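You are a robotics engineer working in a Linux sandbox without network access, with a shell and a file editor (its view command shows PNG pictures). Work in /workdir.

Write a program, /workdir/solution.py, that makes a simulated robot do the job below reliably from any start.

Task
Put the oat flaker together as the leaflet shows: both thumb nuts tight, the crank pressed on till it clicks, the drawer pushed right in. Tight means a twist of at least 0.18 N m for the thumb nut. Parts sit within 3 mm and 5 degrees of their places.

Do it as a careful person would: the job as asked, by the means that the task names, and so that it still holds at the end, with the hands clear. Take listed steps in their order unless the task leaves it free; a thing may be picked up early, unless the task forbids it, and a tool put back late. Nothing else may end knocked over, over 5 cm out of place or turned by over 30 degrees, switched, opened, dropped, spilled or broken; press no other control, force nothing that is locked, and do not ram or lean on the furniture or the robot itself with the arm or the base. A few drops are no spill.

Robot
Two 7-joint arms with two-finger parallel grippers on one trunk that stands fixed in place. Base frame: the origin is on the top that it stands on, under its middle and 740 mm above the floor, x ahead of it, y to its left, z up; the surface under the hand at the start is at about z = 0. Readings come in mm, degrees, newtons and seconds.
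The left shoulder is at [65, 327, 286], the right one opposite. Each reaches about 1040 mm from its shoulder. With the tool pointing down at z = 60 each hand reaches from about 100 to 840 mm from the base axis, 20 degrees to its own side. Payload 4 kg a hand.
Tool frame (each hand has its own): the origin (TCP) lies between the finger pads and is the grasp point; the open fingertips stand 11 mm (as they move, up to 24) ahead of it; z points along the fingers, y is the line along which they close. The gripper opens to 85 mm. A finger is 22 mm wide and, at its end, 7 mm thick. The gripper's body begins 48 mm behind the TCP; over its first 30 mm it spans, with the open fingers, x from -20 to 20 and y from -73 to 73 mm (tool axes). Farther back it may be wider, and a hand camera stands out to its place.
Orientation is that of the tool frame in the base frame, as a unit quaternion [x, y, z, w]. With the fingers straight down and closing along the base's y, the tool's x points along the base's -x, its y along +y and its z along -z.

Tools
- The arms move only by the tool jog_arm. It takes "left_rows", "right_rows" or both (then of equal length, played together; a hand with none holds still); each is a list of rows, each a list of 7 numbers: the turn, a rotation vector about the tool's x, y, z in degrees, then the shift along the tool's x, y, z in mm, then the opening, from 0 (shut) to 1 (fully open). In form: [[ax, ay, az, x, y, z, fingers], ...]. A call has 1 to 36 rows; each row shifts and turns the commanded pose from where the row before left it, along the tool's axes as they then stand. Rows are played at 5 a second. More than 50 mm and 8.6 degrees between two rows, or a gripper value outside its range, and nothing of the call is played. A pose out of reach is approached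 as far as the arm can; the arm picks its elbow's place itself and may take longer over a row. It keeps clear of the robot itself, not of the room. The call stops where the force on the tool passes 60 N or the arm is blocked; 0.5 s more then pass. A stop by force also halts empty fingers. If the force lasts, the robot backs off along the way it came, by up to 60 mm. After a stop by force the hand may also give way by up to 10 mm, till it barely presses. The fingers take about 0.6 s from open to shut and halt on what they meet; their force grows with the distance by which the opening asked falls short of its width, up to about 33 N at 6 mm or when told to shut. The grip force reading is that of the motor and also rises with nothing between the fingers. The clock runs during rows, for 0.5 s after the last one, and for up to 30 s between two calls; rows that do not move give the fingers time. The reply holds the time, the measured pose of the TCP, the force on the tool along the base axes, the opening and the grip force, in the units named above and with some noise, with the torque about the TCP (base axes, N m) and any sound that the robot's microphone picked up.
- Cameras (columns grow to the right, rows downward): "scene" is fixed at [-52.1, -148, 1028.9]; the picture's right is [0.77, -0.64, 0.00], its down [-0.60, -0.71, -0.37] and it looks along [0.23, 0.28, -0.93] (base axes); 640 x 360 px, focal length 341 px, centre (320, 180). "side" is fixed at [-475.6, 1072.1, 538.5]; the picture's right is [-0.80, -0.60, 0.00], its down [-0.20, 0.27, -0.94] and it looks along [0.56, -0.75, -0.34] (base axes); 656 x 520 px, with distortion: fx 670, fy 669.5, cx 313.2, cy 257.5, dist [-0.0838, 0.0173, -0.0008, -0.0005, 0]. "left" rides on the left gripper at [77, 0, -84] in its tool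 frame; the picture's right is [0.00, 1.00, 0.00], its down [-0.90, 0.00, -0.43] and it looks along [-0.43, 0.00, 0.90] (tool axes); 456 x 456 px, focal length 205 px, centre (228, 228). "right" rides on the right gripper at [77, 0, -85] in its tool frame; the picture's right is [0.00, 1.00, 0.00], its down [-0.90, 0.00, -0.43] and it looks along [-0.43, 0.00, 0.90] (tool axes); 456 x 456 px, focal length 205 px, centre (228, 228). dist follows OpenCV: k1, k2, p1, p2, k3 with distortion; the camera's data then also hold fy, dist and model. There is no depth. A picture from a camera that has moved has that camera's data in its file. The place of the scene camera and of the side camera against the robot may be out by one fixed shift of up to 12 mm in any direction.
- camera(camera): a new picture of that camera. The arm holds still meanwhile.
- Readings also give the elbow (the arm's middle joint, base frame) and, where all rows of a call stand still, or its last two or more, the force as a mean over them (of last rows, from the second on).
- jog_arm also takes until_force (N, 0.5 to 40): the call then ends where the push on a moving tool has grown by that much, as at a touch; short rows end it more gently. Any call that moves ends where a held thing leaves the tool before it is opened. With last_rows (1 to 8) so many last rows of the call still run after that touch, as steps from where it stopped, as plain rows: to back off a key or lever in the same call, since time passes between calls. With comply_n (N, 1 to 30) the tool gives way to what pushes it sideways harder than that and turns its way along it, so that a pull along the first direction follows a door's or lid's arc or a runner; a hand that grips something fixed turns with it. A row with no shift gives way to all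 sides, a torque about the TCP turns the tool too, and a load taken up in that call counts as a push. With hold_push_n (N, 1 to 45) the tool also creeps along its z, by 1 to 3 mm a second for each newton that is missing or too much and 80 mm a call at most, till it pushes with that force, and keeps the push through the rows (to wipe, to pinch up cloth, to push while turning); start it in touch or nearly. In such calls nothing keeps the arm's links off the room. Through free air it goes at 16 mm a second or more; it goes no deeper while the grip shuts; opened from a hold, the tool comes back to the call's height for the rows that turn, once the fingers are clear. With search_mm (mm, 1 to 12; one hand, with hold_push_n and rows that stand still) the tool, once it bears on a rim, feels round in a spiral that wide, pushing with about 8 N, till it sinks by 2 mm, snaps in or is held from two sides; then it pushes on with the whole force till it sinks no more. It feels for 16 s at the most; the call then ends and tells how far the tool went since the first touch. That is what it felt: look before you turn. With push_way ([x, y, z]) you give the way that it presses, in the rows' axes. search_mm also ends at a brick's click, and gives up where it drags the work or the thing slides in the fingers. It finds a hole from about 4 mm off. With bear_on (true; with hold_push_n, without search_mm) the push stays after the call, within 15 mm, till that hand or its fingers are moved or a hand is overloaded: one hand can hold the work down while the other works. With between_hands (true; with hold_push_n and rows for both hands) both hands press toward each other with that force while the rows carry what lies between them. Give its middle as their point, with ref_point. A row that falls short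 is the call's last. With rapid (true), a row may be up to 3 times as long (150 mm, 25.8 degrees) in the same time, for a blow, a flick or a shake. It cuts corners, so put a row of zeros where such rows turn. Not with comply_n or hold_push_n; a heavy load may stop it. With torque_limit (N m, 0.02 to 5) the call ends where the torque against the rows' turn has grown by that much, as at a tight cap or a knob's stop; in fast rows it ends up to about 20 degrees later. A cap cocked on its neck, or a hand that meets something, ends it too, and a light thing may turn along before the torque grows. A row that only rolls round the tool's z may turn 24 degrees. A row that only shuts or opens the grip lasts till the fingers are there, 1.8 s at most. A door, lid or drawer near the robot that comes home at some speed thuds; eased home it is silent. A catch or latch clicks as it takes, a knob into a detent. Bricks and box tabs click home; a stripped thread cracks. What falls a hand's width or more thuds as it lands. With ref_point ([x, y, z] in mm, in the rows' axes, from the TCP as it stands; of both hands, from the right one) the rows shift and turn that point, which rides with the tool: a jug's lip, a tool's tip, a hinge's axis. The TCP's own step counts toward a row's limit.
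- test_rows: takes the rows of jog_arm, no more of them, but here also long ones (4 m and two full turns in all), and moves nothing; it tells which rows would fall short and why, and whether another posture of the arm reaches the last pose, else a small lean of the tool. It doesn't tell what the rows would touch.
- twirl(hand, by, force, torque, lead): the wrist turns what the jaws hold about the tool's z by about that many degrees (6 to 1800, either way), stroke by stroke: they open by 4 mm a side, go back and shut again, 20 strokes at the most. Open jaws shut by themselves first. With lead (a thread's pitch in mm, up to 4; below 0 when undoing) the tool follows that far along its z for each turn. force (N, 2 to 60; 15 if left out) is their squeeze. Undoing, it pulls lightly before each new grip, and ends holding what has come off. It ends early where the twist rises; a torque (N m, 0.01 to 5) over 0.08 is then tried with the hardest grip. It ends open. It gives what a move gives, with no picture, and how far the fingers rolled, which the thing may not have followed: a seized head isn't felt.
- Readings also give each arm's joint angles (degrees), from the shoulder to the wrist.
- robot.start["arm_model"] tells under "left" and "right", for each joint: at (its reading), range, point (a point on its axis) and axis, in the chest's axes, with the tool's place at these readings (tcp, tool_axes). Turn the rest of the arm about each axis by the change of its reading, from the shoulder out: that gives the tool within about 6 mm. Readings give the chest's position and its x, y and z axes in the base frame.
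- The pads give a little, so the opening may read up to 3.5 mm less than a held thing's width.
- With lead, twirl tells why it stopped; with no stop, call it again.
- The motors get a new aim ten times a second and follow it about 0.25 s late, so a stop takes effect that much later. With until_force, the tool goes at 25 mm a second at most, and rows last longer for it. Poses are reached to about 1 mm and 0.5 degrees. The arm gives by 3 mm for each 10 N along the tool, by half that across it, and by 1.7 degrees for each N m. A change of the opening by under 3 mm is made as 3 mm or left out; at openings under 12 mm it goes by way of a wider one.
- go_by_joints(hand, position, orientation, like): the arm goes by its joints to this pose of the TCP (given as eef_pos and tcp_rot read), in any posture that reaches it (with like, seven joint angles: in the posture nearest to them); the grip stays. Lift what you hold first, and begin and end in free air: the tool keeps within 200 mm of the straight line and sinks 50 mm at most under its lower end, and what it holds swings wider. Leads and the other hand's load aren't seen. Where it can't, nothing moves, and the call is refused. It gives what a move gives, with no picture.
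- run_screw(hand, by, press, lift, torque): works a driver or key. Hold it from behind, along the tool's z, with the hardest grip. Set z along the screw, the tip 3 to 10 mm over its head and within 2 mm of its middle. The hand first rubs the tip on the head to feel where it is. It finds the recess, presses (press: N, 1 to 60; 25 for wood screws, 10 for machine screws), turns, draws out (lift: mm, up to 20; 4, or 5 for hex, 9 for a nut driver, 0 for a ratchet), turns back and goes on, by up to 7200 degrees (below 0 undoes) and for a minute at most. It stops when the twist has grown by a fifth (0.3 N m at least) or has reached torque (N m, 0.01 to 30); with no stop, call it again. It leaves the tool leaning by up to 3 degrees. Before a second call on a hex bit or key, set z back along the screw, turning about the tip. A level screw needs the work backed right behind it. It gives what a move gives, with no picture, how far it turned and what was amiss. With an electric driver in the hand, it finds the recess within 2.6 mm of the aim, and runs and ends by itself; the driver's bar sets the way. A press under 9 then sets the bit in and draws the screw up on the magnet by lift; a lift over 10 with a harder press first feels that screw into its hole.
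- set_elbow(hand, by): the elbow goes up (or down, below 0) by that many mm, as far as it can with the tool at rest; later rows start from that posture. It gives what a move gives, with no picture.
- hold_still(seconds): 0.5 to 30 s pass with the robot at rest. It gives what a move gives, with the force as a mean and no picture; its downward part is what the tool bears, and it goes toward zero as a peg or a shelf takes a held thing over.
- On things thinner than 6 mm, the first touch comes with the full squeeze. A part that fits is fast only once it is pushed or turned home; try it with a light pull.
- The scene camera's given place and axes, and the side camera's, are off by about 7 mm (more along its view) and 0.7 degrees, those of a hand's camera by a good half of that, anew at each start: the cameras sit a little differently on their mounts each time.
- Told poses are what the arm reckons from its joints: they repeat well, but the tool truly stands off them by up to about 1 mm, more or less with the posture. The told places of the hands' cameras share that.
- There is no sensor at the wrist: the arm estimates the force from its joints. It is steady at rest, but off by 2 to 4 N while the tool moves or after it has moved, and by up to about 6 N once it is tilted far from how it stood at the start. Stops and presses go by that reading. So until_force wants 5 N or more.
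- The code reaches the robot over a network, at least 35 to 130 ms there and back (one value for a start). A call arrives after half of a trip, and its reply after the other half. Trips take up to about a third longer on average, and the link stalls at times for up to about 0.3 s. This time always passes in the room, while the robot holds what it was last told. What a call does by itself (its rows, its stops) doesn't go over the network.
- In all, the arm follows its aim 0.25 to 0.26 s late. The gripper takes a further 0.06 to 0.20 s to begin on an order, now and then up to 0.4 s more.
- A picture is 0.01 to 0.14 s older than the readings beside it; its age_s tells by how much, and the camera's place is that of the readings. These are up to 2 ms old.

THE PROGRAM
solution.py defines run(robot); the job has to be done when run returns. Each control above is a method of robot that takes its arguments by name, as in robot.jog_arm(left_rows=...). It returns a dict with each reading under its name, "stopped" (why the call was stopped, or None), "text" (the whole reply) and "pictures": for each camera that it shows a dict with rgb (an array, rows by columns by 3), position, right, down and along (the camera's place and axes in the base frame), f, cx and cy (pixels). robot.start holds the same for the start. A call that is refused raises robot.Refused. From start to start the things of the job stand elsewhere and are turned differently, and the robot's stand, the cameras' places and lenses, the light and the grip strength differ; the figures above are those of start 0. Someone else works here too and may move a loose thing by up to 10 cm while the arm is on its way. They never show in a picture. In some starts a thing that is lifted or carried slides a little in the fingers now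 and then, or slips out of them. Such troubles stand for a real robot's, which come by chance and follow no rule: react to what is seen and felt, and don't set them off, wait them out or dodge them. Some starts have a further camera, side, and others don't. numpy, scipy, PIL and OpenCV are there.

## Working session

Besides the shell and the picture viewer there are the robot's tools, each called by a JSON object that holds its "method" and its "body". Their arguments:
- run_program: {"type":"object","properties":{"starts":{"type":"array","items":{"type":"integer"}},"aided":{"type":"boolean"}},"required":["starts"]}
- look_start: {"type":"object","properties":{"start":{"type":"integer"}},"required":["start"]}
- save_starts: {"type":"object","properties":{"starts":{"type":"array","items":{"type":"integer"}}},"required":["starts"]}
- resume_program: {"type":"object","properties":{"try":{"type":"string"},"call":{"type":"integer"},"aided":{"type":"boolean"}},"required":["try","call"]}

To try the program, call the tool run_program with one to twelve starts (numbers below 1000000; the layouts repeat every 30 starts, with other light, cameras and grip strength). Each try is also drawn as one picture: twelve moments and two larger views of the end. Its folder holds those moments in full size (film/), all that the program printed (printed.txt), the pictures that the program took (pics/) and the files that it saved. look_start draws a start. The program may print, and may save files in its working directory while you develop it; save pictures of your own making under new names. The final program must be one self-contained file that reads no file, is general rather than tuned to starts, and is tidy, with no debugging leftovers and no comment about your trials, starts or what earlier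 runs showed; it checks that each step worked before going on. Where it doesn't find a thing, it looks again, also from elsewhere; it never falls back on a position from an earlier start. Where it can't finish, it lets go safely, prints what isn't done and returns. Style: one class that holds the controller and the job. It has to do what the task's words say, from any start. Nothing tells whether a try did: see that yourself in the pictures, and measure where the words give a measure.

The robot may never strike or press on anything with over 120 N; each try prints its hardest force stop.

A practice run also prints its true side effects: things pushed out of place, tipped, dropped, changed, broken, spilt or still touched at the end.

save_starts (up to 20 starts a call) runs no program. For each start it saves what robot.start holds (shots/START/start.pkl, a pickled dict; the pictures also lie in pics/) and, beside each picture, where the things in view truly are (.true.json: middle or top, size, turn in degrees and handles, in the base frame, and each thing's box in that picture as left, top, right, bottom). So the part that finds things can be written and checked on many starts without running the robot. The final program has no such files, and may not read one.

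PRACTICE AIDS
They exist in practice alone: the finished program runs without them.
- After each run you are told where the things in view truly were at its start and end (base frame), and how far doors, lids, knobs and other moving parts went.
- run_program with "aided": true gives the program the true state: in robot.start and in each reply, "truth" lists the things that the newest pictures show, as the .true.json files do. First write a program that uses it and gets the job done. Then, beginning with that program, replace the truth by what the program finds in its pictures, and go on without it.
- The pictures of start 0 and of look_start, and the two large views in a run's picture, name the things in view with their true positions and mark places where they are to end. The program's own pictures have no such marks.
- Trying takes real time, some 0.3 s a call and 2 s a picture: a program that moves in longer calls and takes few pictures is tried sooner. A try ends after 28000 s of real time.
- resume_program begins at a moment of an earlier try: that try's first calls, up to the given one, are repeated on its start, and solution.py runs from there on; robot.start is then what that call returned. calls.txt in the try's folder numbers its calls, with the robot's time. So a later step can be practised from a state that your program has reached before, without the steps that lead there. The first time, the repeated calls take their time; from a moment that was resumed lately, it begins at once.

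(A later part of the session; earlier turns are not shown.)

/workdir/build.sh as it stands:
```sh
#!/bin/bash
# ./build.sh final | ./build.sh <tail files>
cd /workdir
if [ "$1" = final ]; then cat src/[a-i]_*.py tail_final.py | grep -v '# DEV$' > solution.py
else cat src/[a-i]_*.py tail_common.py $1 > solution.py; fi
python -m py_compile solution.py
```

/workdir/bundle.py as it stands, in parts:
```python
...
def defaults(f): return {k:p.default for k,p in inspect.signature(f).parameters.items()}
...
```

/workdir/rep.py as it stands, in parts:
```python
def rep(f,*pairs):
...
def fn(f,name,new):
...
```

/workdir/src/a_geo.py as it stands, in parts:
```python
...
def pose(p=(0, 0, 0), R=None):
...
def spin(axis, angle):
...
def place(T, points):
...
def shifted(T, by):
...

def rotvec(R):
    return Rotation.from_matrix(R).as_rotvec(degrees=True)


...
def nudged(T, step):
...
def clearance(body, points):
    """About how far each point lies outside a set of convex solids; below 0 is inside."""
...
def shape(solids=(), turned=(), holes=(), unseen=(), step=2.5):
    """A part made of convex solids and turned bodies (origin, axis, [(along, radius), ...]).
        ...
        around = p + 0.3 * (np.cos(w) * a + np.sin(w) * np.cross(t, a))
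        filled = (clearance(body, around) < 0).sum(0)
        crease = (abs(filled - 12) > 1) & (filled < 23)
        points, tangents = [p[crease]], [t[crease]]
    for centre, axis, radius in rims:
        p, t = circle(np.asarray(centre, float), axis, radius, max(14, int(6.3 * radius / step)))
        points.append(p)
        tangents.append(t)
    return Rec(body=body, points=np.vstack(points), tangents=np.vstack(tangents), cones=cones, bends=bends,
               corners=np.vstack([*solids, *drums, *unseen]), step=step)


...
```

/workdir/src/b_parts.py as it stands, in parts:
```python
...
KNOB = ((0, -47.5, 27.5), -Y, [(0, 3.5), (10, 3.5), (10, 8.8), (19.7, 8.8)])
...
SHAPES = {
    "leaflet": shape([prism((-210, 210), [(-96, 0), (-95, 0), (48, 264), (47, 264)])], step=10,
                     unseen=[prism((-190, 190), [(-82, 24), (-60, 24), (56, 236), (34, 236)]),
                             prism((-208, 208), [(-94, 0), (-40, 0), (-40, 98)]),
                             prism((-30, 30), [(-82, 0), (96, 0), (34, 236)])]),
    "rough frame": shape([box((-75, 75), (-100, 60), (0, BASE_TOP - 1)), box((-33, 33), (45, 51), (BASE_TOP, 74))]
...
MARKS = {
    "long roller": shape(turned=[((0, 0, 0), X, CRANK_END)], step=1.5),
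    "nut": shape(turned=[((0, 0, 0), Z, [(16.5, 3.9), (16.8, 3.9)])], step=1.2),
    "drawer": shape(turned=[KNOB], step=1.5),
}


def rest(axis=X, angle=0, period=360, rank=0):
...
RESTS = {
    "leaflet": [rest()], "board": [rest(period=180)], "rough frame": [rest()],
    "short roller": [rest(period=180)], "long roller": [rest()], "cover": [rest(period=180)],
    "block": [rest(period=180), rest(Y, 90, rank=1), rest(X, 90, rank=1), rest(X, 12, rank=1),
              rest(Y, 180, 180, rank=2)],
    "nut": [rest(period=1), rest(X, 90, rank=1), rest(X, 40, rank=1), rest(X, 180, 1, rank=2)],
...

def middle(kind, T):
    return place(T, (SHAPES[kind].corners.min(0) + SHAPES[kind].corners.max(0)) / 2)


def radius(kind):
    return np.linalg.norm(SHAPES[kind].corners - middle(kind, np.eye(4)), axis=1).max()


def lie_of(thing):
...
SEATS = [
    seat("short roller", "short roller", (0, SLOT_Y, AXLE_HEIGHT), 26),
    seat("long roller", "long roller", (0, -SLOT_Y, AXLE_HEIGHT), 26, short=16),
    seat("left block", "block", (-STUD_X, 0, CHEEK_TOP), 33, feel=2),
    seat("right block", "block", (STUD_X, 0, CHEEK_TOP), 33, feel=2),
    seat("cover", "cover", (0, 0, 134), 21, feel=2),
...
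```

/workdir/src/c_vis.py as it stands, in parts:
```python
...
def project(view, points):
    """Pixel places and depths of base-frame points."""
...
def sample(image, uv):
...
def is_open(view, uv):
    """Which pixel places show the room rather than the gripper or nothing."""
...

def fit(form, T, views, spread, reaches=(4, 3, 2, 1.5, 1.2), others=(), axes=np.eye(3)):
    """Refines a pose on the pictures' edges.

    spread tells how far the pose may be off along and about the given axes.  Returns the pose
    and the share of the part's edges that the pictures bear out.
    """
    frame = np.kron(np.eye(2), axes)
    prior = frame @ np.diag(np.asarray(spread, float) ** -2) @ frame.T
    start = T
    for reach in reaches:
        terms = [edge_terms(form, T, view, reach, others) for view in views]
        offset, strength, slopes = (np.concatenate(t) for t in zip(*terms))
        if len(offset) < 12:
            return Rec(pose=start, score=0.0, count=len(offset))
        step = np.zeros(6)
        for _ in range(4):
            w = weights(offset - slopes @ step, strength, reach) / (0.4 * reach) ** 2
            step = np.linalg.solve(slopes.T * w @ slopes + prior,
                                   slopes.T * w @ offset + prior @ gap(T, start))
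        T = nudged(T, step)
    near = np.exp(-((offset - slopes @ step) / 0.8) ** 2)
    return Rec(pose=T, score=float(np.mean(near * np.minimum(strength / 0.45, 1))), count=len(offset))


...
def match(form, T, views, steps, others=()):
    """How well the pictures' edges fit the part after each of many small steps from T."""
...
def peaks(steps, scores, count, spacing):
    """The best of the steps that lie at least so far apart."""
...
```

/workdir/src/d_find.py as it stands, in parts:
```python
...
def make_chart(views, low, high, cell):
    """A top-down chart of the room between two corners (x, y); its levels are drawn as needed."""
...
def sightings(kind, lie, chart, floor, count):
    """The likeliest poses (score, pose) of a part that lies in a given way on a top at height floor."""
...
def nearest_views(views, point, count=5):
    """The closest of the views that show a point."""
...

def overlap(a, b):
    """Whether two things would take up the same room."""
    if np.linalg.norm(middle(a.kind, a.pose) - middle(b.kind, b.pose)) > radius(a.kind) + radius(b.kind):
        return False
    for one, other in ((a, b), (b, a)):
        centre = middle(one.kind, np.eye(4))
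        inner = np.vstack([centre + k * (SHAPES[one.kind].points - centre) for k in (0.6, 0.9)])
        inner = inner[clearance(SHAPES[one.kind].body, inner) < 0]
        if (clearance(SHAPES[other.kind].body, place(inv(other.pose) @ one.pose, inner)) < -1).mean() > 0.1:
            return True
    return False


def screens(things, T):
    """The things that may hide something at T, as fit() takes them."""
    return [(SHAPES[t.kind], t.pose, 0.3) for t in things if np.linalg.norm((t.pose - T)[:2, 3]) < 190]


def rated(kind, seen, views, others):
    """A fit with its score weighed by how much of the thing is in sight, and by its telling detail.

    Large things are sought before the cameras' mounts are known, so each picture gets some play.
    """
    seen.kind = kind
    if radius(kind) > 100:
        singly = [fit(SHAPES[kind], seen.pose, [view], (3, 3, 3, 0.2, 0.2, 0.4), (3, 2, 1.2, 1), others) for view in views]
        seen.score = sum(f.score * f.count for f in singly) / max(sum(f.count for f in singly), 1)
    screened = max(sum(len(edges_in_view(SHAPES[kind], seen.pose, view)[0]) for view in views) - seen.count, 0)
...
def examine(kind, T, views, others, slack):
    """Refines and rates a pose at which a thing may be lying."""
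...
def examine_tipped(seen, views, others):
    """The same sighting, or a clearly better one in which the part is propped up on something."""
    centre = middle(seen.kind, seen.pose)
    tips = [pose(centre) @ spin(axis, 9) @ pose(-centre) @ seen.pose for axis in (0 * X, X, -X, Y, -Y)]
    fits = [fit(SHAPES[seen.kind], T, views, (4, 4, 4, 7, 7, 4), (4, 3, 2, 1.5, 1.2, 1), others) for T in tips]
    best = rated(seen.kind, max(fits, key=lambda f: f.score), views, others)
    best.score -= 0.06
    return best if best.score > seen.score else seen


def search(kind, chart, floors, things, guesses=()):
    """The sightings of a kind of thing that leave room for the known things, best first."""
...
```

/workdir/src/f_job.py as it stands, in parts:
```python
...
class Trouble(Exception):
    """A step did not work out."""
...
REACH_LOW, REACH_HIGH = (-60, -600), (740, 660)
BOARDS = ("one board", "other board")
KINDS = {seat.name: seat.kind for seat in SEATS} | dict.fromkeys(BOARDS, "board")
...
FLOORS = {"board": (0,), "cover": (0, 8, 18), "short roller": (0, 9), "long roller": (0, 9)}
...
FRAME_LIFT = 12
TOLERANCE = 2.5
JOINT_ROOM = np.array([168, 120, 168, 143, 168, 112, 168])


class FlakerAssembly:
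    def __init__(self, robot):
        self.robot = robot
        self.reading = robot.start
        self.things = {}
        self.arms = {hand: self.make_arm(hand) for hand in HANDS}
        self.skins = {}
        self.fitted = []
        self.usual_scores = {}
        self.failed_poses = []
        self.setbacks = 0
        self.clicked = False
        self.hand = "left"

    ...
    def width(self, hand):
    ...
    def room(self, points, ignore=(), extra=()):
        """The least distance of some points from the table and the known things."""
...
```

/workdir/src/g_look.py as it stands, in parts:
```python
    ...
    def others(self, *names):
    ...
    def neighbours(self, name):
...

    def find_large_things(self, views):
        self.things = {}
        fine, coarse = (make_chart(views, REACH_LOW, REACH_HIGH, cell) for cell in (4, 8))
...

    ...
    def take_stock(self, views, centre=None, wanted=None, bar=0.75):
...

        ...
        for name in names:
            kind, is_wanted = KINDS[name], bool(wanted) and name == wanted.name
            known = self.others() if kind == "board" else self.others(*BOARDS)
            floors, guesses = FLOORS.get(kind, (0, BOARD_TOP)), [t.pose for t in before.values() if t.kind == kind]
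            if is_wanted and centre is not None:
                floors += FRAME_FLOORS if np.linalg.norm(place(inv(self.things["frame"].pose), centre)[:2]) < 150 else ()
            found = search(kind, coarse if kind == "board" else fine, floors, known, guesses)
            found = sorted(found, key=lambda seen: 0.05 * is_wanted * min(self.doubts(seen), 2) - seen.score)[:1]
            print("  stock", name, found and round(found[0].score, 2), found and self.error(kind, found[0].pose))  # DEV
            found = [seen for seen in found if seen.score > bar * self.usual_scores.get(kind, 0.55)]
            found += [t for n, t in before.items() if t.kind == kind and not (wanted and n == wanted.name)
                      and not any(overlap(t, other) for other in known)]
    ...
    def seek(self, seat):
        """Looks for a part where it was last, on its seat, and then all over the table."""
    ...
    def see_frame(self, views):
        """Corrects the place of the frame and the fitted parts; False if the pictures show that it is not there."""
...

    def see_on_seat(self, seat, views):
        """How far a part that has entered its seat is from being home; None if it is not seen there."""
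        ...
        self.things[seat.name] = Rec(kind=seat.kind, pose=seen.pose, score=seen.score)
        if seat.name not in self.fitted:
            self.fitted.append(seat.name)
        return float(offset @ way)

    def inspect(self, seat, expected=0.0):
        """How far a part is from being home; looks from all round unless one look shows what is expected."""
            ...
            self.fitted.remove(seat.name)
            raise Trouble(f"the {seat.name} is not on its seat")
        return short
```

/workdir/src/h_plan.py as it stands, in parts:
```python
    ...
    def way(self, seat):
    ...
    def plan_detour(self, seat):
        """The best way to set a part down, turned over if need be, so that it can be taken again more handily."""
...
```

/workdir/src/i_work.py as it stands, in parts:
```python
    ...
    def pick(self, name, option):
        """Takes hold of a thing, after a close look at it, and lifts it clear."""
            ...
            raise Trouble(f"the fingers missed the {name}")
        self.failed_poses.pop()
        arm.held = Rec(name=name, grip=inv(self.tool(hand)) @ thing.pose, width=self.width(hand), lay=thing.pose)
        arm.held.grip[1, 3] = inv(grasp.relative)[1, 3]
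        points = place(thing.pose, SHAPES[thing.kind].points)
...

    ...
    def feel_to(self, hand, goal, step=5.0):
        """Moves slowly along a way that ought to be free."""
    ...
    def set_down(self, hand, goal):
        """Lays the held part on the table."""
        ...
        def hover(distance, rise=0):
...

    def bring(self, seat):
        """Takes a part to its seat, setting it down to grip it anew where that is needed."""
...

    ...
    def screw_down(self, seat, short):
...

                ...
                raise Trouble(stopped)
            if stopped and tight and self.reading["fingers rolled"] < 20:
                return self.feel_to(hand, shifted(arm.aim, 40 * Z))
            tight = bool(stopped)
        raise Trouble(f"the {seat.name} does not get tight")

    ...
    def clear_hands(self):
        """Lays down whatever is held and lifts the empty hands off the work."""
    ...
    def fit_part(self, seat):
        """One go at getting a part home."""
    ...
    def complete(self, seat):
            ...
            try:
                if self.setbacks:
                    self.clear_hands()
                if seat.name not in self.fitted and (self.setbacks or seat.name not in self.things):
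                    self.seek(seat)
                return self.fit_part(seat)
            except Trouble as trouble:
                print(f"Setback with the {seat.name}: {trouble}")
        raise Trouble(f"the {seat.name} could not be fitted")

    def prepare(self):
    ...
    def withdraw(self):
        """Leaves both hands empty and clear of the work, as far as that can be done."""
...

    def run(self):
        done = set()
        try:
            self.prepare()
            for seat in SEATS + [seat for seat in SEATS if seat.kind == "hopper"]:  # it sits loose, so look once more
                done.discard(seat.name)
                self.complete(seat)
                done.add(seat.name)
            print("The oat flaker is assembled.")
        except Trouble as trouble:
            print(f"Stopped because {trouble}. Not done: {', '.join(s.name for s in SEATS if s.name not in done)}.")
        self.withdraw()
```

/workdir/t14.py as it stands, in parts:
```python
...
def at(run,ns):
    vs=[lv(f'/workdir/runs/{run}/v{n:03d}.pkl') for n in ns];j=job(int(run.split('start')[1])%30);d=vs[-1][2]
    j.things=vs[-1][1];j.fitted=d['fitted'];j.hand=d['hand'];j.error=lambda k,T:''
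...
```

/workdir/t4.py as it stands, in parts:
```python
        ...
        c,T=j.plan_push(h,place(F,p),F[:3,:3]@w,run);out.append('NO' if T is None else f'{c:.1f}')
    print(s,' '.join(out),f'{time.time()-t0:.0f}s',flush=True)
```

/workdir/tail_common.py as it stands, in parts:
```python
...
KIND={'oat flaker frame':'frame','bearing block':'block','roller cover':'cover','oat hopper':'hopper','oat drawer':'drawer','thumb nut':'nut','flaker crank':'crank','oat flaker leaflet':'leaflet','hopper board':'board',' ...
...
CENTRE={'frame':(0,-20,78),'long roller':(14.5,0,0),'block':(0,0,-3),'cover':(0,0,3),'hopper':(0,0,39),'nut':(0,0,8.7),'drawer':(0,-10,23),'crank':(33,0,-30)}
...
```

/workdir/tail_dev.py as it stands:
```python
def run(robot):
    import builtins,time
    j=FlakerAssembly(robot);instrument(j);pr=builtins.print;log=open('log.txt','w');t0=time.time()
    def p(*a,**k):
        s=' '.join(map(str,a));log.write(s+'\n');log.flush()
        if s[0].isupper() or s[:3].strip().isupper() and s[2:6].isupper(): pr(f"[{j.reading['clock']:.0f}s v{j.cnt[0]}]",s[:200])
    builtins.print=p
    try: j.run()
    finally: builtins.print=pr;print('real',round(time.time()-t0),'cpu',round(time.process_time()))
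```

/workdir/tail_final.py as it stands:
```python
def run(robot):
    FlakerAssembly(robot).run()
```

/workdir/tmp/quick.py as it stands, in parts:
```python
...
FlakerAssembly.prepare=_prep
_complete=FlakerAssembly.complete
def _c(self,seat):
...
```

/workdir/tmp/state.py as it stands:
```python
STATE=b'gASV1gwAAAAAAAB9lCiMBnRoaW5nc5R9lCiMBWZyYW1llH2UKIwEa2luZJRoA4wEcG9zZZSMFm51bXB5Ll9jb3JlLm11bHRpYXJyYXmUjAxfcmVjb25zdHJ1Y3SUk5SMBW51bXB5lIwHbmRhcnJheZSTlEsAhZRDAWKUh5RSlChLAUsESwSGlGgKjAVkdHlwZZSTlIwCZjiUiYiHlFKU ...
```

```bash
cd /workdir && python - <<'E'
from rep import *
rep('a',"""    return Rec(body=body, points=np.vstack(points), tangents=np.vstack(tangents), cones=cones, bends=bends,
               corners=np.vstack([*solids, *drums, *unseen]), step=step)
""","""    points, corners = np.vstack(points), np.vstack([*solids, *drums, *unseen])
    middle = (corners.min(0) + corners.max(0)) / 2
    inner = np.vstack([middle + k * (points - middle) for k in (0.6, 0.9)])
    return Rec(body=body, points=points, tangents=np.vstack(tangents), cones=cones, bends=bends, step=step,
               corners=corners, middle=middle, inner=inner[clearance(body, inner) < 0])
""")
fn('b','middle','''
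def middle(kind, T):
    return place(T, SHAPES[kind].middle)
''')
fn('b','radius','''
def radius(kind):
    return np.linalg.norm(SHAPES[kind].corners - SHAPES[kind].middle, axis=1).max()
''')
fn('d','overlap','''
def overlap(a, b):
    """Whether two things would take up the same room."""
    if np.linalg.norm(middle(a.kind, a.pose) - middle(b.kind, b.pose)) > radius(a.kind) + radius(b.kind):
        return False
    for one, other in ((a, b), (b, a)):
        inner = place(inv(other.pose) @ one.pose, SHAPES[one.kind].inner)
        if (clearance(SHAPES[other.kind].body, inner) < -1).mean() > 0.1:
            return True
    return False


def tint(kind, T, views):
    """The colour that the pictures show at a thing's place: redness, blueness and brightness, as logarithms."""
    pixels = []
    for view in views:
        uv = project(view, place(T, SHAPES[kind].inner))[0]
        pixels.append(sample(view.image, uv[None])[0, is_open(view, uv)])
    red, green, blue = np.log(np.vstack(pixels + [(100, 100, 100)]) + 12).T
    return np.median([red - green, blue - green, (red + green + blue) / 3], axis=1)


def off_colour(seen, usual):
    """How far a colour is from a part's usual one; light and viewpoint account for up to about 1."""
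    play = 0.1 + 0.3 * np.linalg.norm(usual[:2])
    return np.linalg.norm((seen - usual) / (play, play, 0.9))
''')
E
cat > t17.py <<'E'
# colour mismatch of true and phantom candidates in the searches after setbacks
from t14 import *
for run in sys.argv[1:]:
    run=run.replace('runs/','');L=open(f'runs/{run}/log.txt').read().splitlines();usual={};want=None;last=0;seen=0
    for l in L:
        m=re.match(r'  lying (.*?) \[.*\[v(\d+)\]',l)
        if m: lastv=int(m[2])
        m=re.match(r'picked (.*?) (left|right) lean',l)
        if m and m[1]!='frame':
            j,vs=at(run,[lastv-1,lastv]);t=j.things[m[1]];s=examine(t.kind,t.pose,vs,[],6);usual[t.kind]=tint(t.kind,s.pose,vs)
        m=re.match(r'Setback with the (.*?):',l)
        if m: want=m[1]
        m=re.match(r'  stock (.*?) [\d.]+ \[v(\d+)\]',l)
        if m and m[1]==want and KINDS[want] in usual and seen<4:
            seen+=1;n=int(m[2]);kind=KINDS[want];wide=lv(f'runs/{run}/v{n:03d}.pkl')[0].pose[2,3]>390
            j,vs=at(run,range(n-(11 if wide else 3),n+1));d=lv(f'runs/{run}/v{n:03d}.pkl')[2]
            tr=[np.array(t['centre']) for t in d['truth'] if KIND.get(t['name'],t['name'])==kind]
            c=np.mean([v.pose[:2,3] for v in vs],0)
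            ch=make_chart(vs,*((REACH_LOW,REACH_HIGH) if wide else (c-290,c+290)),2.5);t0=time.time()
            kw=dict(colour=usual[kind]) if 'colour' in defaults(search) else {}
            f=search(kind,ch,FLOORS.get(kind,(0,8)),j.others(want),**kw)
            print(run,want,n,'W'*int(wide),usual[kind],[(round(s.score,2),round(float(off_colour(tint(kind,s.pose,nearest_views(vs,middle(kind,s.pose))),usual[kind])),1),int(min(np.linalg.norm(place(s.pose,CENTRE.get(kind,(0,0,0)))-t) for t in tr))) for s in f[:7]],f'{time.time()-t0:.0f}s',flush=True)
E
python t17.py runs/032* > tmp/o1.txt 2>&1 & python t17.py runs/034* runs/035* > tmp/o2.txt 2>&1; wait; cat tmp/o1.txt tmp/o2.txt
```

```text
032_start72 crank 82  [ 0.02 -0.05  3.78] [(0.71, 1.6, 1), (0.7, 1.6, 1), (0.37, 1.5, 26), (0.34, 4.8, 159), (0.25, 3.3, 24), (0.25, 0.8, 13), (0.23, 0.9, 24)] 3s
032_start80 drawer 111  [ 0.3  -0.42  4.53] [(0.63, 0.2, 2), (0.63, 0.2, 2), (0.36, 0.2, 8), (0.35, 0.2, 8), (0.35, 0.2, 23), (0.34, 0.2, 23), (0.29, 0.5, 3)] 4s
032_start87 crank 97  [ 0.13 -0.14  3.96] [(0.67, 0.2, 2), (0.61, 0.2, 2), (0.35, 0.2, 28), (0.31, 0.2, 25), (0.28, 1.1, 59), (0.27, 0.8, 22), (0.27, 1.4, 175)] 2s
034_start117 left block 58  [ 0.12 -0.15  5.03] [(0.58, 0.3, 1), (0.56, 0.3, 2), (0.34, 2.3, 317), (0.34, 2.3, 312), (0.29, 2.2, 311), (0.22, 2.3, 274), (0.22, 2.3, 234)] 2s
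034_start117 left block 77  [ 0.14 -0.17  5.1 ] [(0.62, 0.0, 0), (0.62, 0.0, 1), (0.36, 2.7, 236), (0.33, 2.4, 210), (0.31, 0.9, 246), (0.3, 2.5, 213), (0.27, 1.9, 197)] 2s
034_start117 left block 96  [ 0.14 -0.18  5.05] [(0.68, 0.1, 1), (0.68, 0.1, 1), (0.4, 1.1, 245), (0.36, 2.5, 219), (0.31, 2.2, 209), (0.29, 2.6, 238), (0.27, 1.8, 196)] 2s
034_start117 left block 115  [ 0.14 -0.17  5.08] [(0.67, 0.1, 1), (0.66, 0.1, 1), (0.39, 1.2, 244), (0.38, 2.5, 216), (0.27, 2.7, 207), (0.27, 1.9, 197), (0.26, 2.5, 254)] 2s
034_start121 left nut 63  [ 0.33 -0.81  4.22] [(0.78, 0.3, 1), (0.73, 0.3, 1), (0.46, 0.3, 2), (0.45, 2.5, 63), (0.39, 0.2, 5), (0.38, 2.5, 64), (0.38, 2.5, 63)] 2s
034_start121 left nut 69  [ 0.35 -0.81  4.17] [(0.43, 0.4, 8), (0.4, 0.3, 2), (0.39, 0.4, 8), (0.37, 0.4, 3), (0.36, 0.3, 3), (0.35, 2.5, 64), (0.35, 0.3, 3)] 2s
034_start121 right nut 96 W [ 0.3  -0.74  4.47] [(0.71, 0.5, 1), (0.51, 0.6, 11), (0.44, 0.6, 2), (0.41, 2.6, 118), (0.39, 0.6, 3), (0.38, 2.6, 118), (0.36, 1.7, 266)] 4s
034_start121 drawer 122  [ 0.35 -0.49  4.17] [(0.8, 0.2, 2), (0.8, 0.2, 2), (0.66, 0.3, 2), (0.66, 0.3, 2), (0.63, 0.4, 20), (0.63, 0.4, 20), (0.62, 0.1, 20)] 4s
034_start74 drawer 93  [ 0.38 -0.46  4.51] [(0.54, 0.1, 0), (0.54, 0.1, 0), (0.52, 0.1, 1), (0.52, 0.1, 1), (0.46, 0.2, 0), (0.46, 0.2, 0), (0.45, 0.3, 1)] 8s
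034_start93 hopper 79  [ 0.19 -0.17  3.77] [(0.59, 0.9, 1), (0.55, 0.9, 2), (0.24, 0.9, 3), (0.23, 1.8, 172), (0.19, 1.7, 232), (0.17, 1.7, 227), (0.16, 0.7, 223)] 3s
035_start76 right block 53  [ 0.12 -0.14  5.22] [(0.79, 0.1, 1), (0.79, 0.1, 0), (0.36, 0.5, 14), (0.34, 3.5, 235), (0.3, 2.5, 206), (0.3, 0.8, 12), (0.29, 0.6, 30)] 2s
035_start76 right block 59  [ 0.12 -0.14  5.22] [(0.78, 0.2, 0), (0.78, 0.2, 1), (0.33, 3.9, 201), (0.32, 0.4, 14), (0.3, 2.3, 118), (0.28, 0.3, 11), (0.27, 0.4, 411)] 2s
035_start76 right block 71  [ 0.13 -0.17  4.88] [(0.73, 0.1, 43), (0.67, 0.1, 43), (0.43, 1.1, 125), (0.33, 0.1, 43), (0.31, 1.0, 125), (0.31, 0.2, 35), (0.3, 0.1, 46)] 2s
035_start76 right block 80  [ 0.14 -0.19  4.53] [(0.76, 0.7, 0), (0.75, 0.7, 0), (0.32, 0.5, 10), (0.31, 0.7, 117), (0.31, 0.7, 122), (0.29, 0.7, 131), (0.29, 0.7, 124)] 2s
035_start78 right nut 74  [ 0.35 -0.86  4.27] [(0.69, 0.2, 1), (0.65, 0.2, 3), (0.42, 0.2, 4), (0.37, 2.6, 121), (0.28, 0.2, 5), (0.28, 2.6, 121), (0.24, 2.6, 123)] 2s
035_start84 right block 55  [ 0.15 -0.2   5.01] [(0.81, 0.1, 1), (0.75, 0.1, 1), (0.34, 2.2, 215), (0.3, 0.7, 65), (0.29, 2.5, 214), (0.28, 2.2, 212), (0.28, 2.6, 230)] 2s
035_start84 right nut 81  [ 0.39 -0.95  4.21] [(0.43, 2.5, 35), (0.39, 0.4, 1), (0.35, 2.5, 33), (0.26, 2.4, 35), (0.26, 2.5, 37), (0.25, 2.1, 168), (0.23, 0.5, 5)] 2s
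035_start84 right nut 93 W [ 0.39 -0.95  4.21] [(0.41, 1.8, 231), (0.39, 1.8, 234), (0.38, 1.8, 221), (0.34, 2.1, 217), (0.34, 1.7, 304), (0.34, 1.8, 235), (0.34, 1.7, 297)] 5s
035_start84 right nut 97  [ 0.39 -0.95  4.21] [(0.45, 2.5, 36), (0.43, 2.5, 34), (0.42, 2.5, 35), (0.34, 2.0, 206), (0.29, 2.5, 33), (0.29, 0.4, 5), (0.29, 2.5, 35)] 2s
035_start85 left block 49  [ 0.16 -0.12  5.08] [(0.69, 0.3, 0), (0.63, 0.3, 0), (0.63, 0.3, 0), (0.63, 0.3, 0), (0.25, 1.0, 204), (0.22, 1.0, 126), (0.2, 1.2, 54)] 2s
035_start88 crank 92  [ 0.2  -0.18  3.56] [(0.57, 0.3, 0), (0.56, 0.3, 0), (0.29, 1.6, 182), (0.29, 0.4, 26), (0.25, 1.4, 162), (0.24, 1.0, 22), (0.24, 1.0, 21)] 3s
035_start88 crank 96  [ 0.2  -0.18  3.56] [(0.53, 0.2, 0), (0.52, 0.3, 0), (0.25, 0.7, 23), (0.23, 0.8, 20), (0.21, 1.3, 180), (0.2, 0.8, 25), (0.2, 1.0, 21)] 2s
035_start88 crank 100  [ 0.2  -0.18  3.56] [(0.53, 0.2, 0), (0.53, 0.2, 0), (0.26, 0.6, 23), (0.22, 0.9, 20), (0.2, 1.2, 27), (0.2, 0.8, 25), (0.19, 1.2, 27)] 3s
035_start88 crank 104  [ 0.2  -0.18  3.56] [(0.5, 0.2, 0), (0.5, 0.2, 0), (0.28, 0.5, 26), (0.25, 1.7, 189), (0.24, 0.6, 24), (0.23, 2.0, 222), (0.21, 1.2, 29)] 3s
```

```bash
cd /workdir && python - <<'E'
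from rep import *
rep('d',"return np.median([red - green","return np.mean([red - green","(play, play, 0.9)","(play, play, 1.1)")
fn('d','search','''
def search(kind, chart, floors, things, guesses=(), colour=None):
    """The sightings of a kind of thing that leave room for the known things and have its colour, best first."""
    count = max(30 // (len(RESTS[kind]) * len(floors)), 6) * (1 if colour is None else 8)
    found = [s for lie in RESTS[kind] for floor in floors for s in sightings(kind, lie, chart, floor, count)]
    poses = [T for _, T in sorted(found, key=lambda s: -s[0])]

    def setting(T):
        return nearest_views(chart.views, middle(kind, T)), screens(things, T)

    def plausible(T):
        if colour is not None and off_colour(tint(kind, T, setting(T)[0]), colour) > 1.2:
            return False
        return not any(overlap(Rec(kind=kind, pose=T), thing) for thing in things)

    poses = list(itertools.islice(filter(plausible, poses), 24))
    if kind in MARKS:
        poses += [turned_about(T, middle(kind, T), spin(Z, 180)) for T in poses[:6]]
    seen = [examine(kind, T, *setting(T), 1.5 * chart.cell) for T in [*guesses, *poses] if len(setting(T)[0]) > 1]
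    seen.sort(key=lambda s: -s.score)
    if radius(kind) < 100:
        seen[:4] = [examine_tipped(s, *setting(s.pose)) for s in seen[:4]]
    return sorted((s for s in seen if plausible(s.pose)), key=lambda s: -s.score)
''')
rep('d',"""    centre = middle(seen.kind, seen.pose)
    tips = [pose(centre) @ spin(axis, 9) @ pose(-centre) @ seen.pose for axis in (0 * X, X, -X, Y, -Y)]
""","""    tips = [turned_about(seen.pose, middle(seen.kind, seen.pose), spin(axis, 9)) for axis in (0 * X, X, -X, Y, -Y)]
""")
rep('a',"""def rotvec(R):""","""def turned_about(T, point, by):
    return pose(point) @ by @ pose(-point) @ T


def rotvec(R):""")
E
python t17.py runs/032* runs/034* > tmp/o1.txt 2>&1 & python t17.py runs/035* > tmp/o2.txt 2>&1; wait; cat tmp/o1.txt tmp/o2.txt | grep -v "start117\|start88 crank 10"
```

```text
032_start72 crank 82  [ 0.08 -0.08  3.78] [(0.71, 1.1, 1), (0.7, 1.1, 1), (0.37, 0.3, 17), (0.37, 1.1, 26), (0.3, 0.6, 22), (0.25, 0.3, 13), (0.23, 0.4, 24)] 3s
032_start80 drawer 111  [ 0.33 -0.45  4.52] [(0.63, 0.2, 2), (0.45, 0.1, 21), (0.35, 0.1, 8), (0.34, 1.1, 282), (0.28, 0.3, 12), (0.27, 0.1, 22), (0.26, 0.1, 8)] 4s
032_start87 crank 97  [ 0.15 -0.16  4.03] [(0.67, 0.4, 2), (0.61, 0.4, 2), (0.35, 0.4, 28), (0.31, 0.5, 25), (0.28, 0.6, 59), (0.27, 0.5, 22), (0.27, 0.9, 175)] 2s
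034_start121 left nut 63  [ 0.34 -0.81  4.1 ] [(0.78, 0.2, 1), (0.78, 0.2, 1), (0.46, 0.2, 2), (0.46, 0.2, 2), (0.44, 0.2, 7), (0.35, 0.2, 3), (0.34, 0.3, 6)] 2s
034_start121 left nut 69  [ 0.36 -0.79  4.08] [(0.43, 0.4, 8), (0.4, 0.3, 2), (0.4, 0.3, 2), (0.39, 0.3, 8), (0.37, 0.3, 3), (0.37, 0.4, 8), (0.37, 0.2, 3)] 3s
034_start121 right nut 96 W [ 0.3  -0.76  4.33] [(0.71, 0.4, 1), (0.51, 0.4, 11), (0.44, 0.4, 2), (0.44, 0.4, 2), (0.4, 0.2, 4), (0.39, 0.4, 3), (0.39, 0.4, 3)] 5s
034_start121 drawer 122  [ 0.35 -0.5   4.17] [(0.8, 0.1, 2), (0.66, 0.2, 2), (0.63, 0.2, 20), (0.62, 0.1, 20), (0.36, 0.4, 19), (0.35, 0.5, 14), (0.34, 0.4, 4)] 5s
034_start74 drawer 93  [ 0.39 -0.46  4.5 ] [(0.54, 0.0, 0), (0.52, 0.0, 1), (0.46, 0.1, 0), (0.45, 0.1, 1), (0.43, 0.2, 19), (0.41, 0.2, 19), (0.4, 0.1, 19)] 8s
034_start93 hopper 79  [ 0.18 -0.16  3.7 ] [(0.59, 0.8, 1), (0.55, 0.8, 2), (0.24, 0.8, 3), (0.22, 1.0, 288), (0.19, 0.8, 253), (0.19, 1.0, 232), (0.17, 0.7, 219)] 3s
035_start76 right block 53  [ 0.13 -0.15  5.16] [(0.79, 0.1, 1), (0.79, 0.1, 0), (0.36, 0.4, 14), (0.3, 0.6, 12), (0.29, 0.4, 30), (0.27, 0.5, 16), (0.26, 0.7, 59)] 2s
035_start76 right block 59  [ 0.13 -0.15  5.16] [(0.78, 0.2, 0), (0.78, 0.2, 1), (0.32, 0.3, 14), (0.27, 0.7, 411), (0.27, 0.6, 394), (0.26, 0.3, 173), (0.26, 0.4, 20)] 2s
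035_start76 right block 71  [ 0.13 -0.17  4.76] [(0.73, 0.1, 43), (0.67, 0.1, 43), (0.43, 0.9, 125), (0.33, 0.1, 43), (0.31, 0.7, 125), (0.31, 0.2, 35), (0.3, 0.1, 46)] 2s
035_start76 right block 80  [ 0.14 -0.18  4.55] [(0.76, 0.5, 0), (0.75, 0.5, 0), (0.38, 0.7, 124), (0.31, 0.5, 117), (0.29, 0.5, 131), (0.29, 0.5, 124), (0.25, 0.6, 145)] 2s
035_start78 right nut 74  [ 0.36 -0.86  4.11] [(0.7, 0.1, 1), (0.69, 0.1, 1), (0.65, 0.1, 3), (0.42, 0.1, 4), (0.41, 0.1, 2), (0.37, 0.1, 4), (0.28, 0.1, 5)] 2s
035_start84 right block 55  [ 0.15 -0.2   4.96] [(0.81, 0.2, 1), (0.75, 0.2, 1), (0.32, 0.5, 14), (0.3, 0.6, 65), (0.0, 0.8, 221), (0.0, 0.9, 210), (0.0, 1.0, 221)] 2s
035_start84 right nut 81  [ 0.39 -0.93  4.14] [(0.39, 0.3, 1), (0.26, 0.7, 5), (0.25, 0.7, 5), (0.23, 0.5, 4), (0.23, 0.6, 5), (0.23, 0.5, 4), (0.23, 0.9, 11)] 2s
035_start84 right nut 93 W [ 0.39 -0.93  4.14] [(0.41, 0.5, 2), (0.32, 0.4, 1), (0.31, 0.4, 1), (0.3, 0.6, 6), (0.3, 0.6, 6), (0.29, 1.2, 430), (0.28, 1.2, 441)] 5s
035_start84 right nut 97  [ 0.39 -0.93  4.14] [(0.39, 0.4, 0), (0.29, 0.6, 5), (0.29, 0.6, 5), (0.26, 0.6, 12), (0.26, 0.8, 10), (0.25, 0.5, 2), (0.25, 0.6, 4)] 2s
035_start85 left block 49  [ 0.16 -0.12  5.04] [(0.69, 0.3, 0), (0.63, 0.3, 0), (0.63, 0.3, 0), (0.63, 0.3, 0), (0.22, 0.6, 126), (0.2, 0.8, 54), (0.17, 0.9, 140)] 2s
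035_start88 crank 92  [ 0.23 -0.21  3.58] [(0.57, 0.2, 0), (0.56, 0.2, 0), (0.29, 1.1, 182), (0.29, 0.3, 26), (0.25, 1.2, 162), (0.24, 1.0, 169), (0.24, 0.8, 22)] 3s
035_start88 crank 96  [ 0.23 -0.21  3.58] [(0.53, 0.2, 0), (0.52, 0.2, 0), (0.27, 1.1, 61), (0.24, 0.5, 25), (0.23, 0.6, 20), (0.22, 1.1, 59), (0.21, 0.9, 180)] 3s
```

```bash
cd /workdir && python - <<'E'
from rep import *
rep('d',"play = 0.1 + 0.3 *","play = 0.17 + 0.23 *","(play, play, 1.1)","(play, play, 1.3)",
"""    if kind in MARKS:
        poses += [turned_about(T, middle(kind, T), spin(Z, 180)) for T in poses[:6]]
""","""    if kind in END_FOR_END:
        poses += [T @ END_FOR_END[kind] for T in poses[:6]]
""",
"""    tips = [turned_about(seen.pose, middle(seen.kind, seen.pose), spin(axis, 9)) for axis in (0 * X, X, -X, Y, -Y)]
""","""    centre = middle(seen.kind, seen.pose)
    tips = [pose(centre) @ spin(axis, 9) @ pose(-centre) @ seen.pose for axis in (0 * X, X, -X, Y, -Y)]
""")
fn('a','turned_about','')
rep('b','''    "drawer": shape(turned=[KNOB], step=1.5),
}
''','''    "drawer": shape(turned=[KNOB], step=1.5),
}
END_FOR_END = {"long roller": spin(Z, 180), "nut": shifted(spin(X, 180), 22 * Z), "drawer": spin(Z, 180)}
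''')
rep('f',"""        self.fitted = []
        self.usual_scores = {}
""","""        self.fitted = []  # the parts that have entered their seats,
        self.home = set()  # those seen to be fully home,
        self.secured = set()  # and those that a tight nut holds
        self.usual_scores = {}
        self.colours = {}
""")
rep('g',"""            known = self.others() if kind == "board" else self.others(*BOARDS)
""","""            known = [t for t in self.others() if t.kind != "board" or kind == "board" or t.score > 0.55]
            colour = self.colours.get(kind)
""",
"""floors, known, guesses)
""","""floors, known, guesses, colour)
""",
"""            found = [seen for seen in found if seen.score > bar * self.usual_scores.get(kind, 0.55)]
""","""            vividness = 0 if colour is None else np.linalg.norm(colour[:2])
            found = [seen for seen in found if seen.score * (1 + 0.4 * vividness) > bar * self.usual_scores.get(kind, 0.55)]
""")
rep('i',"""        self.failed_poses.pop()
        arm.held =""","""        self.failed_poses.pop()
        self.colours[thing.kind] = tint(thing.kind, thing.pose, views)
        arm.held =""")
E
grep -h "stock o.* board" runs/03[2-5]*/log.txt | awk '{print $4}' | sort -n | uniq -c | head -30; grep -h "stock o.* board" runs/0[23]*/log.txt | python -c "
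import sys,re,numpy as np
for l in sys.stdin:
    m=re.search(r'err \[(.*?)\]',l)
    if m and np.linalg.norm(np.array(m[1].split(),float)[:2])>4: print(l.rstrip())
"
```

```text
      2 0.57
      2 0.58
      6 0.59
      9 0.6
      3 0.61
      6 0.62
      3 0.63
      3 0.65
      9 0.66
      7 0.67
      8 0.68
      3 0.69
      4 0.7
      2 0.71
      5 0.72
      6 0.73
      4 0.74
      3 0.75
      5 0.76
      1 0.77
      3 0.78
      3 0.79
      1 0.8
      4 0.81
      3 0.82
      4 0.83
      2 0.84
      1 0.85
      1 0.86
      1 0.87
  stock one board 0.36 [v41] err [ 256.8 -236.4  -14.6] tilt 0.9/0
  stock one board 0.49 [v60] err [ 256.6 -229.1  -15.8] tilt 0.3/0
  stock one board 0.46 [v31] err [ 249.1 -218.7  -15.9] tilt 0.3/0
  stock other board 0.63 [v32] err [298.2   0.7 -14.3] tilt 1.0/0
```

```bash
cd /workdir && cat > t16.py <<'E'
# earlier parts in line-up views
from t14 import *
res={}
for run in sorted(glob.glob('runs/03[245]*')):
    L=open(run+'/log.txt').read().splitlines()
    for l,l2 in zip(L,L[1:]):
        m=re.match(r'  held .*\[v(\d+)\]',l)
        if m and l2.startswith('  frame'):
            n=int(m[1]);j,vs=at(run[5:],[n]);pr=print;builtins.print=lambda *a:None
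            held=lv(f'{run}/v{n:03d}.pkl')[2]['held']['name']
            j.see_frame(vs);builtins.print=pr
            for name in j.fitted:
                if 'left nut' in j.fitted and name not in('hopper','crank'): continue
                t=j.things[name];s=fit(SHAPES[t.kind],t.pose,vs,(1,1,1,0.7,0.7,1.5),(3,2,1.5,1.2,1),j.neighbours(name))
                res.setdefault((held,name),[]).append((round(s.score,2),s.count,run[-3:]))
for k,v in res.items(): print(k,sorted(a for a in v if a[1]>=50)[:3],np.median([a[:2] for a in v],0),[a[:2] for a in v if a[2]=='t79' and k[1]=='left block'])
E
python t16.py
```

```text
('long roller', 'short roller') [] [ 0.84 35.  ] []
('left block', 'short roller') [(0.57, 151, 't78'), (0.65, 150, 't78'), (0.67, 139, 't93')] [  0.79 140.  ] []
('left block', 'long roller') [(0.55, 90, 't81'), (0.59, 55, 't93'), (0.59, 81, 't81')] [ 0.76 76.  ] []
('right block', 'short roller') [(0.58, 140, 't85'), (0.71, 132, 't84'), (0.71, 137, 't84')] [  0.8 128. ] []
('right block', 'long roller') [(0.55, 107, 't99'), (0.56, 113, 't93'), (0.62, 85, 't79')] [ 0.72 94.  ] []
('right block', 'left block') [(0.75, 200, 't97'), (0.77, 189, 't93'), (0.77, 195, 't77')] [  0.84 195.  ] [(0.81, 203), (0.79, 200)]
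('cover', 'short roller') [] [0. 0.] []
('cover', 'long roller') [(0.44, 79, 't85'), (0.45, 86, 't85'), (0.49, 71, '147')] [0. 0.] []
('cover', 'left block') [(0.27, 98, 't79'), (0.33, 97, 't79'), (0.69, 125, 't78')] [ 0.69 25.  ] [(0.27, 98), (0.33, 97)]
('cover', 'right block') [(0.65, 176, 't85'), (0.65, 176, 't85'), (0.66, 173, 't81')] [0. 0.] []
('left nut', 'short roller') [(0.59, 86, 't99'), (0.6, 84, 't99'), (0.71, 65, 't97')] [0. 0.] []
('left nut', 'long roller') [(0.43, 70, 't85'), (0.5, 67, 't85'), (0.72, 66, 't87')] [ 0.67 37.  ] []
('left nut', 'left block') [(0.43, 62, 't81'), (0.49, 66, 't81'), (0.57, 75, 't88')] [ 0.75 62.  ] [(0.34, 46), (0.35, 46)]
('left nut', 'right block') [(0.42, 75, 't86'), (0.45, 76, 't86'), (0.48, 59, 't74')] [ 0.66 64.5 ] []
('left nut', 'cover') [(0.29, 236, 't79'), (0.35, 251, 't79'), (0.57, 248, 't77')] [  0.76 243.5 ] []
('crank', 'hopper') [(0.47, 79, 't77'), (0.48, 152, 't85'), (0.52, 81, 't74')] [ 0.65 90.5 ] []
('drawer', 'hopper') [] [0. 0.] []
('drawer', 'crank') [] [ 0.91 24.5 ] []
```

```bash
cd /workdir && python - <<'E'
from rep import *
rep('g','''    def inspect(self, seat, expected=0.0):''','''    def check_earlier_parts(self, seat, views):
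        """Puts any part back on the list that was home but does not show there now."""
        for name in sorted(self.home - self.secured):
            thing = self.things[name]
            seen = fit(SHAPES[thing.kind], thing.pose, views, (1, 1, 1, 0.7, 0.7, 1.5), others=self.neighbours(name))
            if seen.count >= 55 and seen.score < 0.36:
                self.home.remove(name)
                raise Trouble(f"the {name} seems to have left its seat")

    def inspect(self, seat, expected=0.0):'''.replace('self, seat, views','self, views'),
'''            raise Trouble(f"the {seat.name} is not on its seat")
''','''            raise Trouble(f"the {seat.name} is not on its seat")
        self.check_earlier_parts(views)
''')
rep('i','''                continue
            self.feel_to(hand, hover(6))''','''                continue
            self.check_earlier_parts([view])
            self.feel_to(hand, hover(6))''',
'''    def bring(self, seat):''','''    def uncover(self, seat):
        """Takes off the later parts that lie over an empty seat."""
        for later in SEATS[:SEATS.index(seat):-1]:
            if later.name in self.fitted and later.way[2] and later.kind != seat.kind:
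                option = self.plan_detour(later)
                if option is None:
                    raise Trouble(f"the {later.name} is in the way")
                self.pick(later.name, option)
                self.fitted.remove(later.name)
                self.home.discard(later.name)
                self.set_down(option.hand, option.goal)

    def bring(self, seat):''',
'''            if stopped and tight and self.reading["fingers rolled"] < 20:
''','''            if stopped and tight and self.reading["fingers rolled"] < 20:
                self.secured = set(self.fitted)
''',
'''        if seat.name not in self.fitted:
            self.bring(seat)''','''        if self.setbacks:
            self.clear_hands()
        if seat.name not in self.fitted and (self.setbacks or seat.name not in self.things):
            self.seek(seat)
        if seat.name not in self.fitted:
            self.uncover(seat)
            self.bring(seat)''')
fn('i','complete','''
    def to_do(self):
        return [seat for seat in SEATS if seat.name not in self.home]

    def assemble(self):
        """Gets the parts home in their order, going at each one again after a setback or if it comes off."""
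        goes = dict.fromkeys(KINDS, 0)
        while self.to_do():
            seat = self.to_do()[0]
            self.setbacks = goes[seat.name]
            if self.setbacks == MOST_GOES:
                raise Trouble(f"the {seat.name} could not be fitted")
            goes[seat.name] += 1
            try:
                self.fit_part(seat)
                self.home.add(seat.name)
                self.failed_poses = []
            except Trouble as trouble:
                print(f"Setback with the {seat.name}: {trouble}")
''')
fn('i','run','''
    def run(self):
        try:
            self.prepare()
            self.assemble()
            self.home.remove("hopper")  # it sits loose, so it gets a last close look
            self.assemble()
            print("The oat flaker is assembled.")
        except Trouble as trouble:
            print(f"Stopped because {trouble}. Not done: {', '.join(seat.name for seat in self.to_do())}.")
        self.withdraw()
''')
rep('f',"TOLERANCE = 2.5\n","TOLERANCE = 2.5\nMOST_GOES = 10\n")
E
grep -n "fit(" src/*.py | grep -v "def fit" | cut -c1-170; cat tmp/quick.py tmp/real.py tmp/nonuts.py
```

```text
src/c_vis.py:151:    fits = [fit(form, nudged(T, step), views, spread, (3, 2, 1.5, 1.2, 1), others)
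src/c_vis.py:164:    fits = [fit(form, nudged(T, step), [view], spread, (2.5, 2, 1.5, 1.2, 1.2, 1), others, axes)
src/c_vis.py:180:            poses[i] = fit(form, poses[i], [view], (2, 2, 2, 1, 1, 1), (reach,)).pose
src/c_vis.py:199:    return T, mount, fit(form, T, views, [0.01] * 6, (1.2,)).score
src/d_find.py:98:    """The things that may hide something at T, as fit() takes them."""
src/d_find.py:109:        singly = [fit(SHAPES[kind], seen.pose, [view], (3, 3, 3, 0.2, 0.2, 0.4), (3, 2, 1.2, 1), others) for view in views]
src/d_find.py:115:        mark = fit(MARKS[kind], seen.pose, views, [0.2] * 6, (1.5, 1), [(SHAPES[kind], seen.pose, 0.6), *others])
src/d_find.py:130:    fits = [fit(SHAPES[seen.kind], T, views, (4, 4, 4, 7, 7, 4), (4, 3, 2, 1.5, 1.2, 1), others) for T in tips]
src/g_look.py:174:        seen = fit(*setting, (3, 2, 1.5, 1.2, 1), self.neighbours("frame"))
src/g_look.py:237:        fits = [fit(form, T, views, (play, play, 1, 0.7, 0.7, 1.5), (3, 2, 1.5, 1.2, 1), others) for T in starts]
src/g_look.py:252:            seen = fit(SHAPES[thing.kind], thing.pose, views, (1, 1, 1, 0.7, 0.7, 1.5), others=self.neighbours(name))
def _prep(self):
    self.things=from_truth(self.robot.start['truth'])
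    for n,t in list(self.things.items()):
        t.score=0.65;self.usual_scores[t.kind]=0.6
        if t.kind=='board': self.things[BOARDS[n[0]=='h']]=self.things.pop(n)
    for h in HANDS: self.calibrate(h)
FlakerAssembly.prepare=_prep
_complete=FlakerAssembly.complete
def _c(self,seat):
    if seat.name in REAL: return _complete(self,seat)
    if seat.name in self.things: self.things['spare '+seat.name]=self.things[seat.name]
    self.things[seat.name]=Rec(kind=seat.kind,pose=self.in_frame(seat.pose),score=0.7);self.fitted.append(seat.name)
FlakerAssembly.complete=_c
REAL=("long roller","right block","crank")
_fp=FlakerAssembly.fit_part
def _f(self,seat):
    if self.setbacks>1: raise SystemExit
    return _fp(self,seat)
FlakerAssembly.fit_part=_f
_complete=FlakerAssembly.complete
FlakerAssembly.complete=lambda self,seat: None if seat.kind=='nut' else _complete(self,seat)
```

```bash
cd /workdir && python - <<'E'
from rep import *
rep('c',"reaches=(4, 3, 2, 1.5, 1.2), others","reaches=(3, 2, 1.5, 1.2, 1), others",
"""    fits = [fit(form, nudged(T, step), views, spread, (3, 2, 1.5, 1.2, 1), others)
            for step in peaks(steps, scores, 2, 4)]""","""    fits = [fit(form, nudged(T, step), views, spread, others=others) for step in peaks(steps, scores, 2, 4)]""")
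rep('g',"""fit(*setting, (3, 2, 1.5, 1.2, 1), self""","fit(*setting, others=self","1.5), (3, 2, 1.5, 1.2, 1), others)","1.5), others=others)")
E
cat state.py; cat > tmp/nonuts.py <<'E'
SEATS=[s for s in SEATS if s.kind!='nut']
E
cat > tmp/res.py <<'E'
def _prep(self):
    import base64
    d=pickle.loads(base64.b64decode(STATE));j=self;j.things={n:Rec(**t) for n,t in d['things'].items()};j.fitted=d['fitted'];j.hand=d['hand']
    for h,a in j.arms.items(): a.mount=d['mounts'][h];a.opening=d.get('opening',{}).get(h,j.width(h))
    if d['held']: j.arms[d['hand']].held=Rec(**d['held']);j.arms[d['hand']].opening=0
    j.home=set(j.fitted[:len(j.fitted)-UNSEEN]);j.secured=set(j.home) if 'left nut' in j.home else set()
    for t in j.things.values(): j.usual_scores[t.kind]=0.6
    j.colours={'nut':np.array([0.39,-0.93,4.14]),'block':np.array([0.13,-0.15,5.1])}
FlakerAssembly.prepare=_prep
_fp=FlakerAssembly.fit_part
def _f(self,seat):
    if seat.name==STOP: raise SystemExit
    return _fp(self,seat)
FlakerAssembly.fit_part=_f
E
python state.py runs/035_start79 59; echo 'UNSEEN=1;STOP="left nut"'>>tmp/state.py; ./build.sh 'tmp/state.py tmp/res.py tail_dev.py'
```

```text
# state.py run view [nfitted] -> tmp/state.py (STATE literal) and prints the call to resume at
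import sys,pickle,base64,glob
from dev import *
r=glob.glob(f'runs/{sys.argv[1]}*')[0];k=int(sys.argv[2]);d=pickle.load(open(f'{r}/v{k:03d}.pkl','rb'))
d.pop('view');d.pop('truth')
if 'mounts' not in d: d['mounts']=pickle.load(open(r+'/mounts.pkl','rb'))
if len(sys.argv)>3: d['fitted']=[s.name for s in SEATS[:int(sys.argv[3])]]
L=[l.split() for l in open(r+'/calls.txt') if l[0].isdigit()]
cams=[l for l in L if l[3]=='camera']
c=min(cams,key=lambda l:abs(float(l[1])-d['clock']-.1)) if 'clock' in d else cams[k-1]
n=int(c[0])-1
while [l for l in L if int(l[0])==n][0][3] in('camera','test_rows'): n-=1
open('tmp/state.py','w').write(f'STATE={base64.b64encode(pickle.dumps(d))!r}\n');print('resume',r,'call',n,d['fitted'],d['held'] and d['held']['name'])Traceback (most recent call last):
  File "/workdir/state.py", line 4, in <module>
    r=glob.glob(f'runs/{sys.argv[1]}*')[0];k=int(sys.argv[2]);d=pickle.load(open(f'{r}/v{k:03d}.pkl','rb'))
      ~~~~~~~~~~~~~~~~~~~~~~~~~~~~~~~~~^^^
IndexError: list index out of range
```

```bash
cd /workdir && python state.py 035_start79 59; echo 'UNSEEN=1;STOP="left nut"'>>tmp/state.py; ./build.sh 'tmp/state.py tmp/res.py tail_dev.py'; sed -n 236,246p runs/035_start79/calls.txt
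```

```text
resume runs/035_start79 call 241 ['short roller', 'long roller', 'left block', 'right block', 'cover'] None
236 387.7 s jog_arm
237 388.4 s jog_arm
238 391.4 s jog_arm
239 393.1 s jog_arm
240 394.7 s jog_arm
241 396.2 s jog_arm
242 396.3 s camera
243 397.0 s test_rows
244 400.8 s jog_arm
245 400.8 s camera
246 402.9 s jog_arm
```

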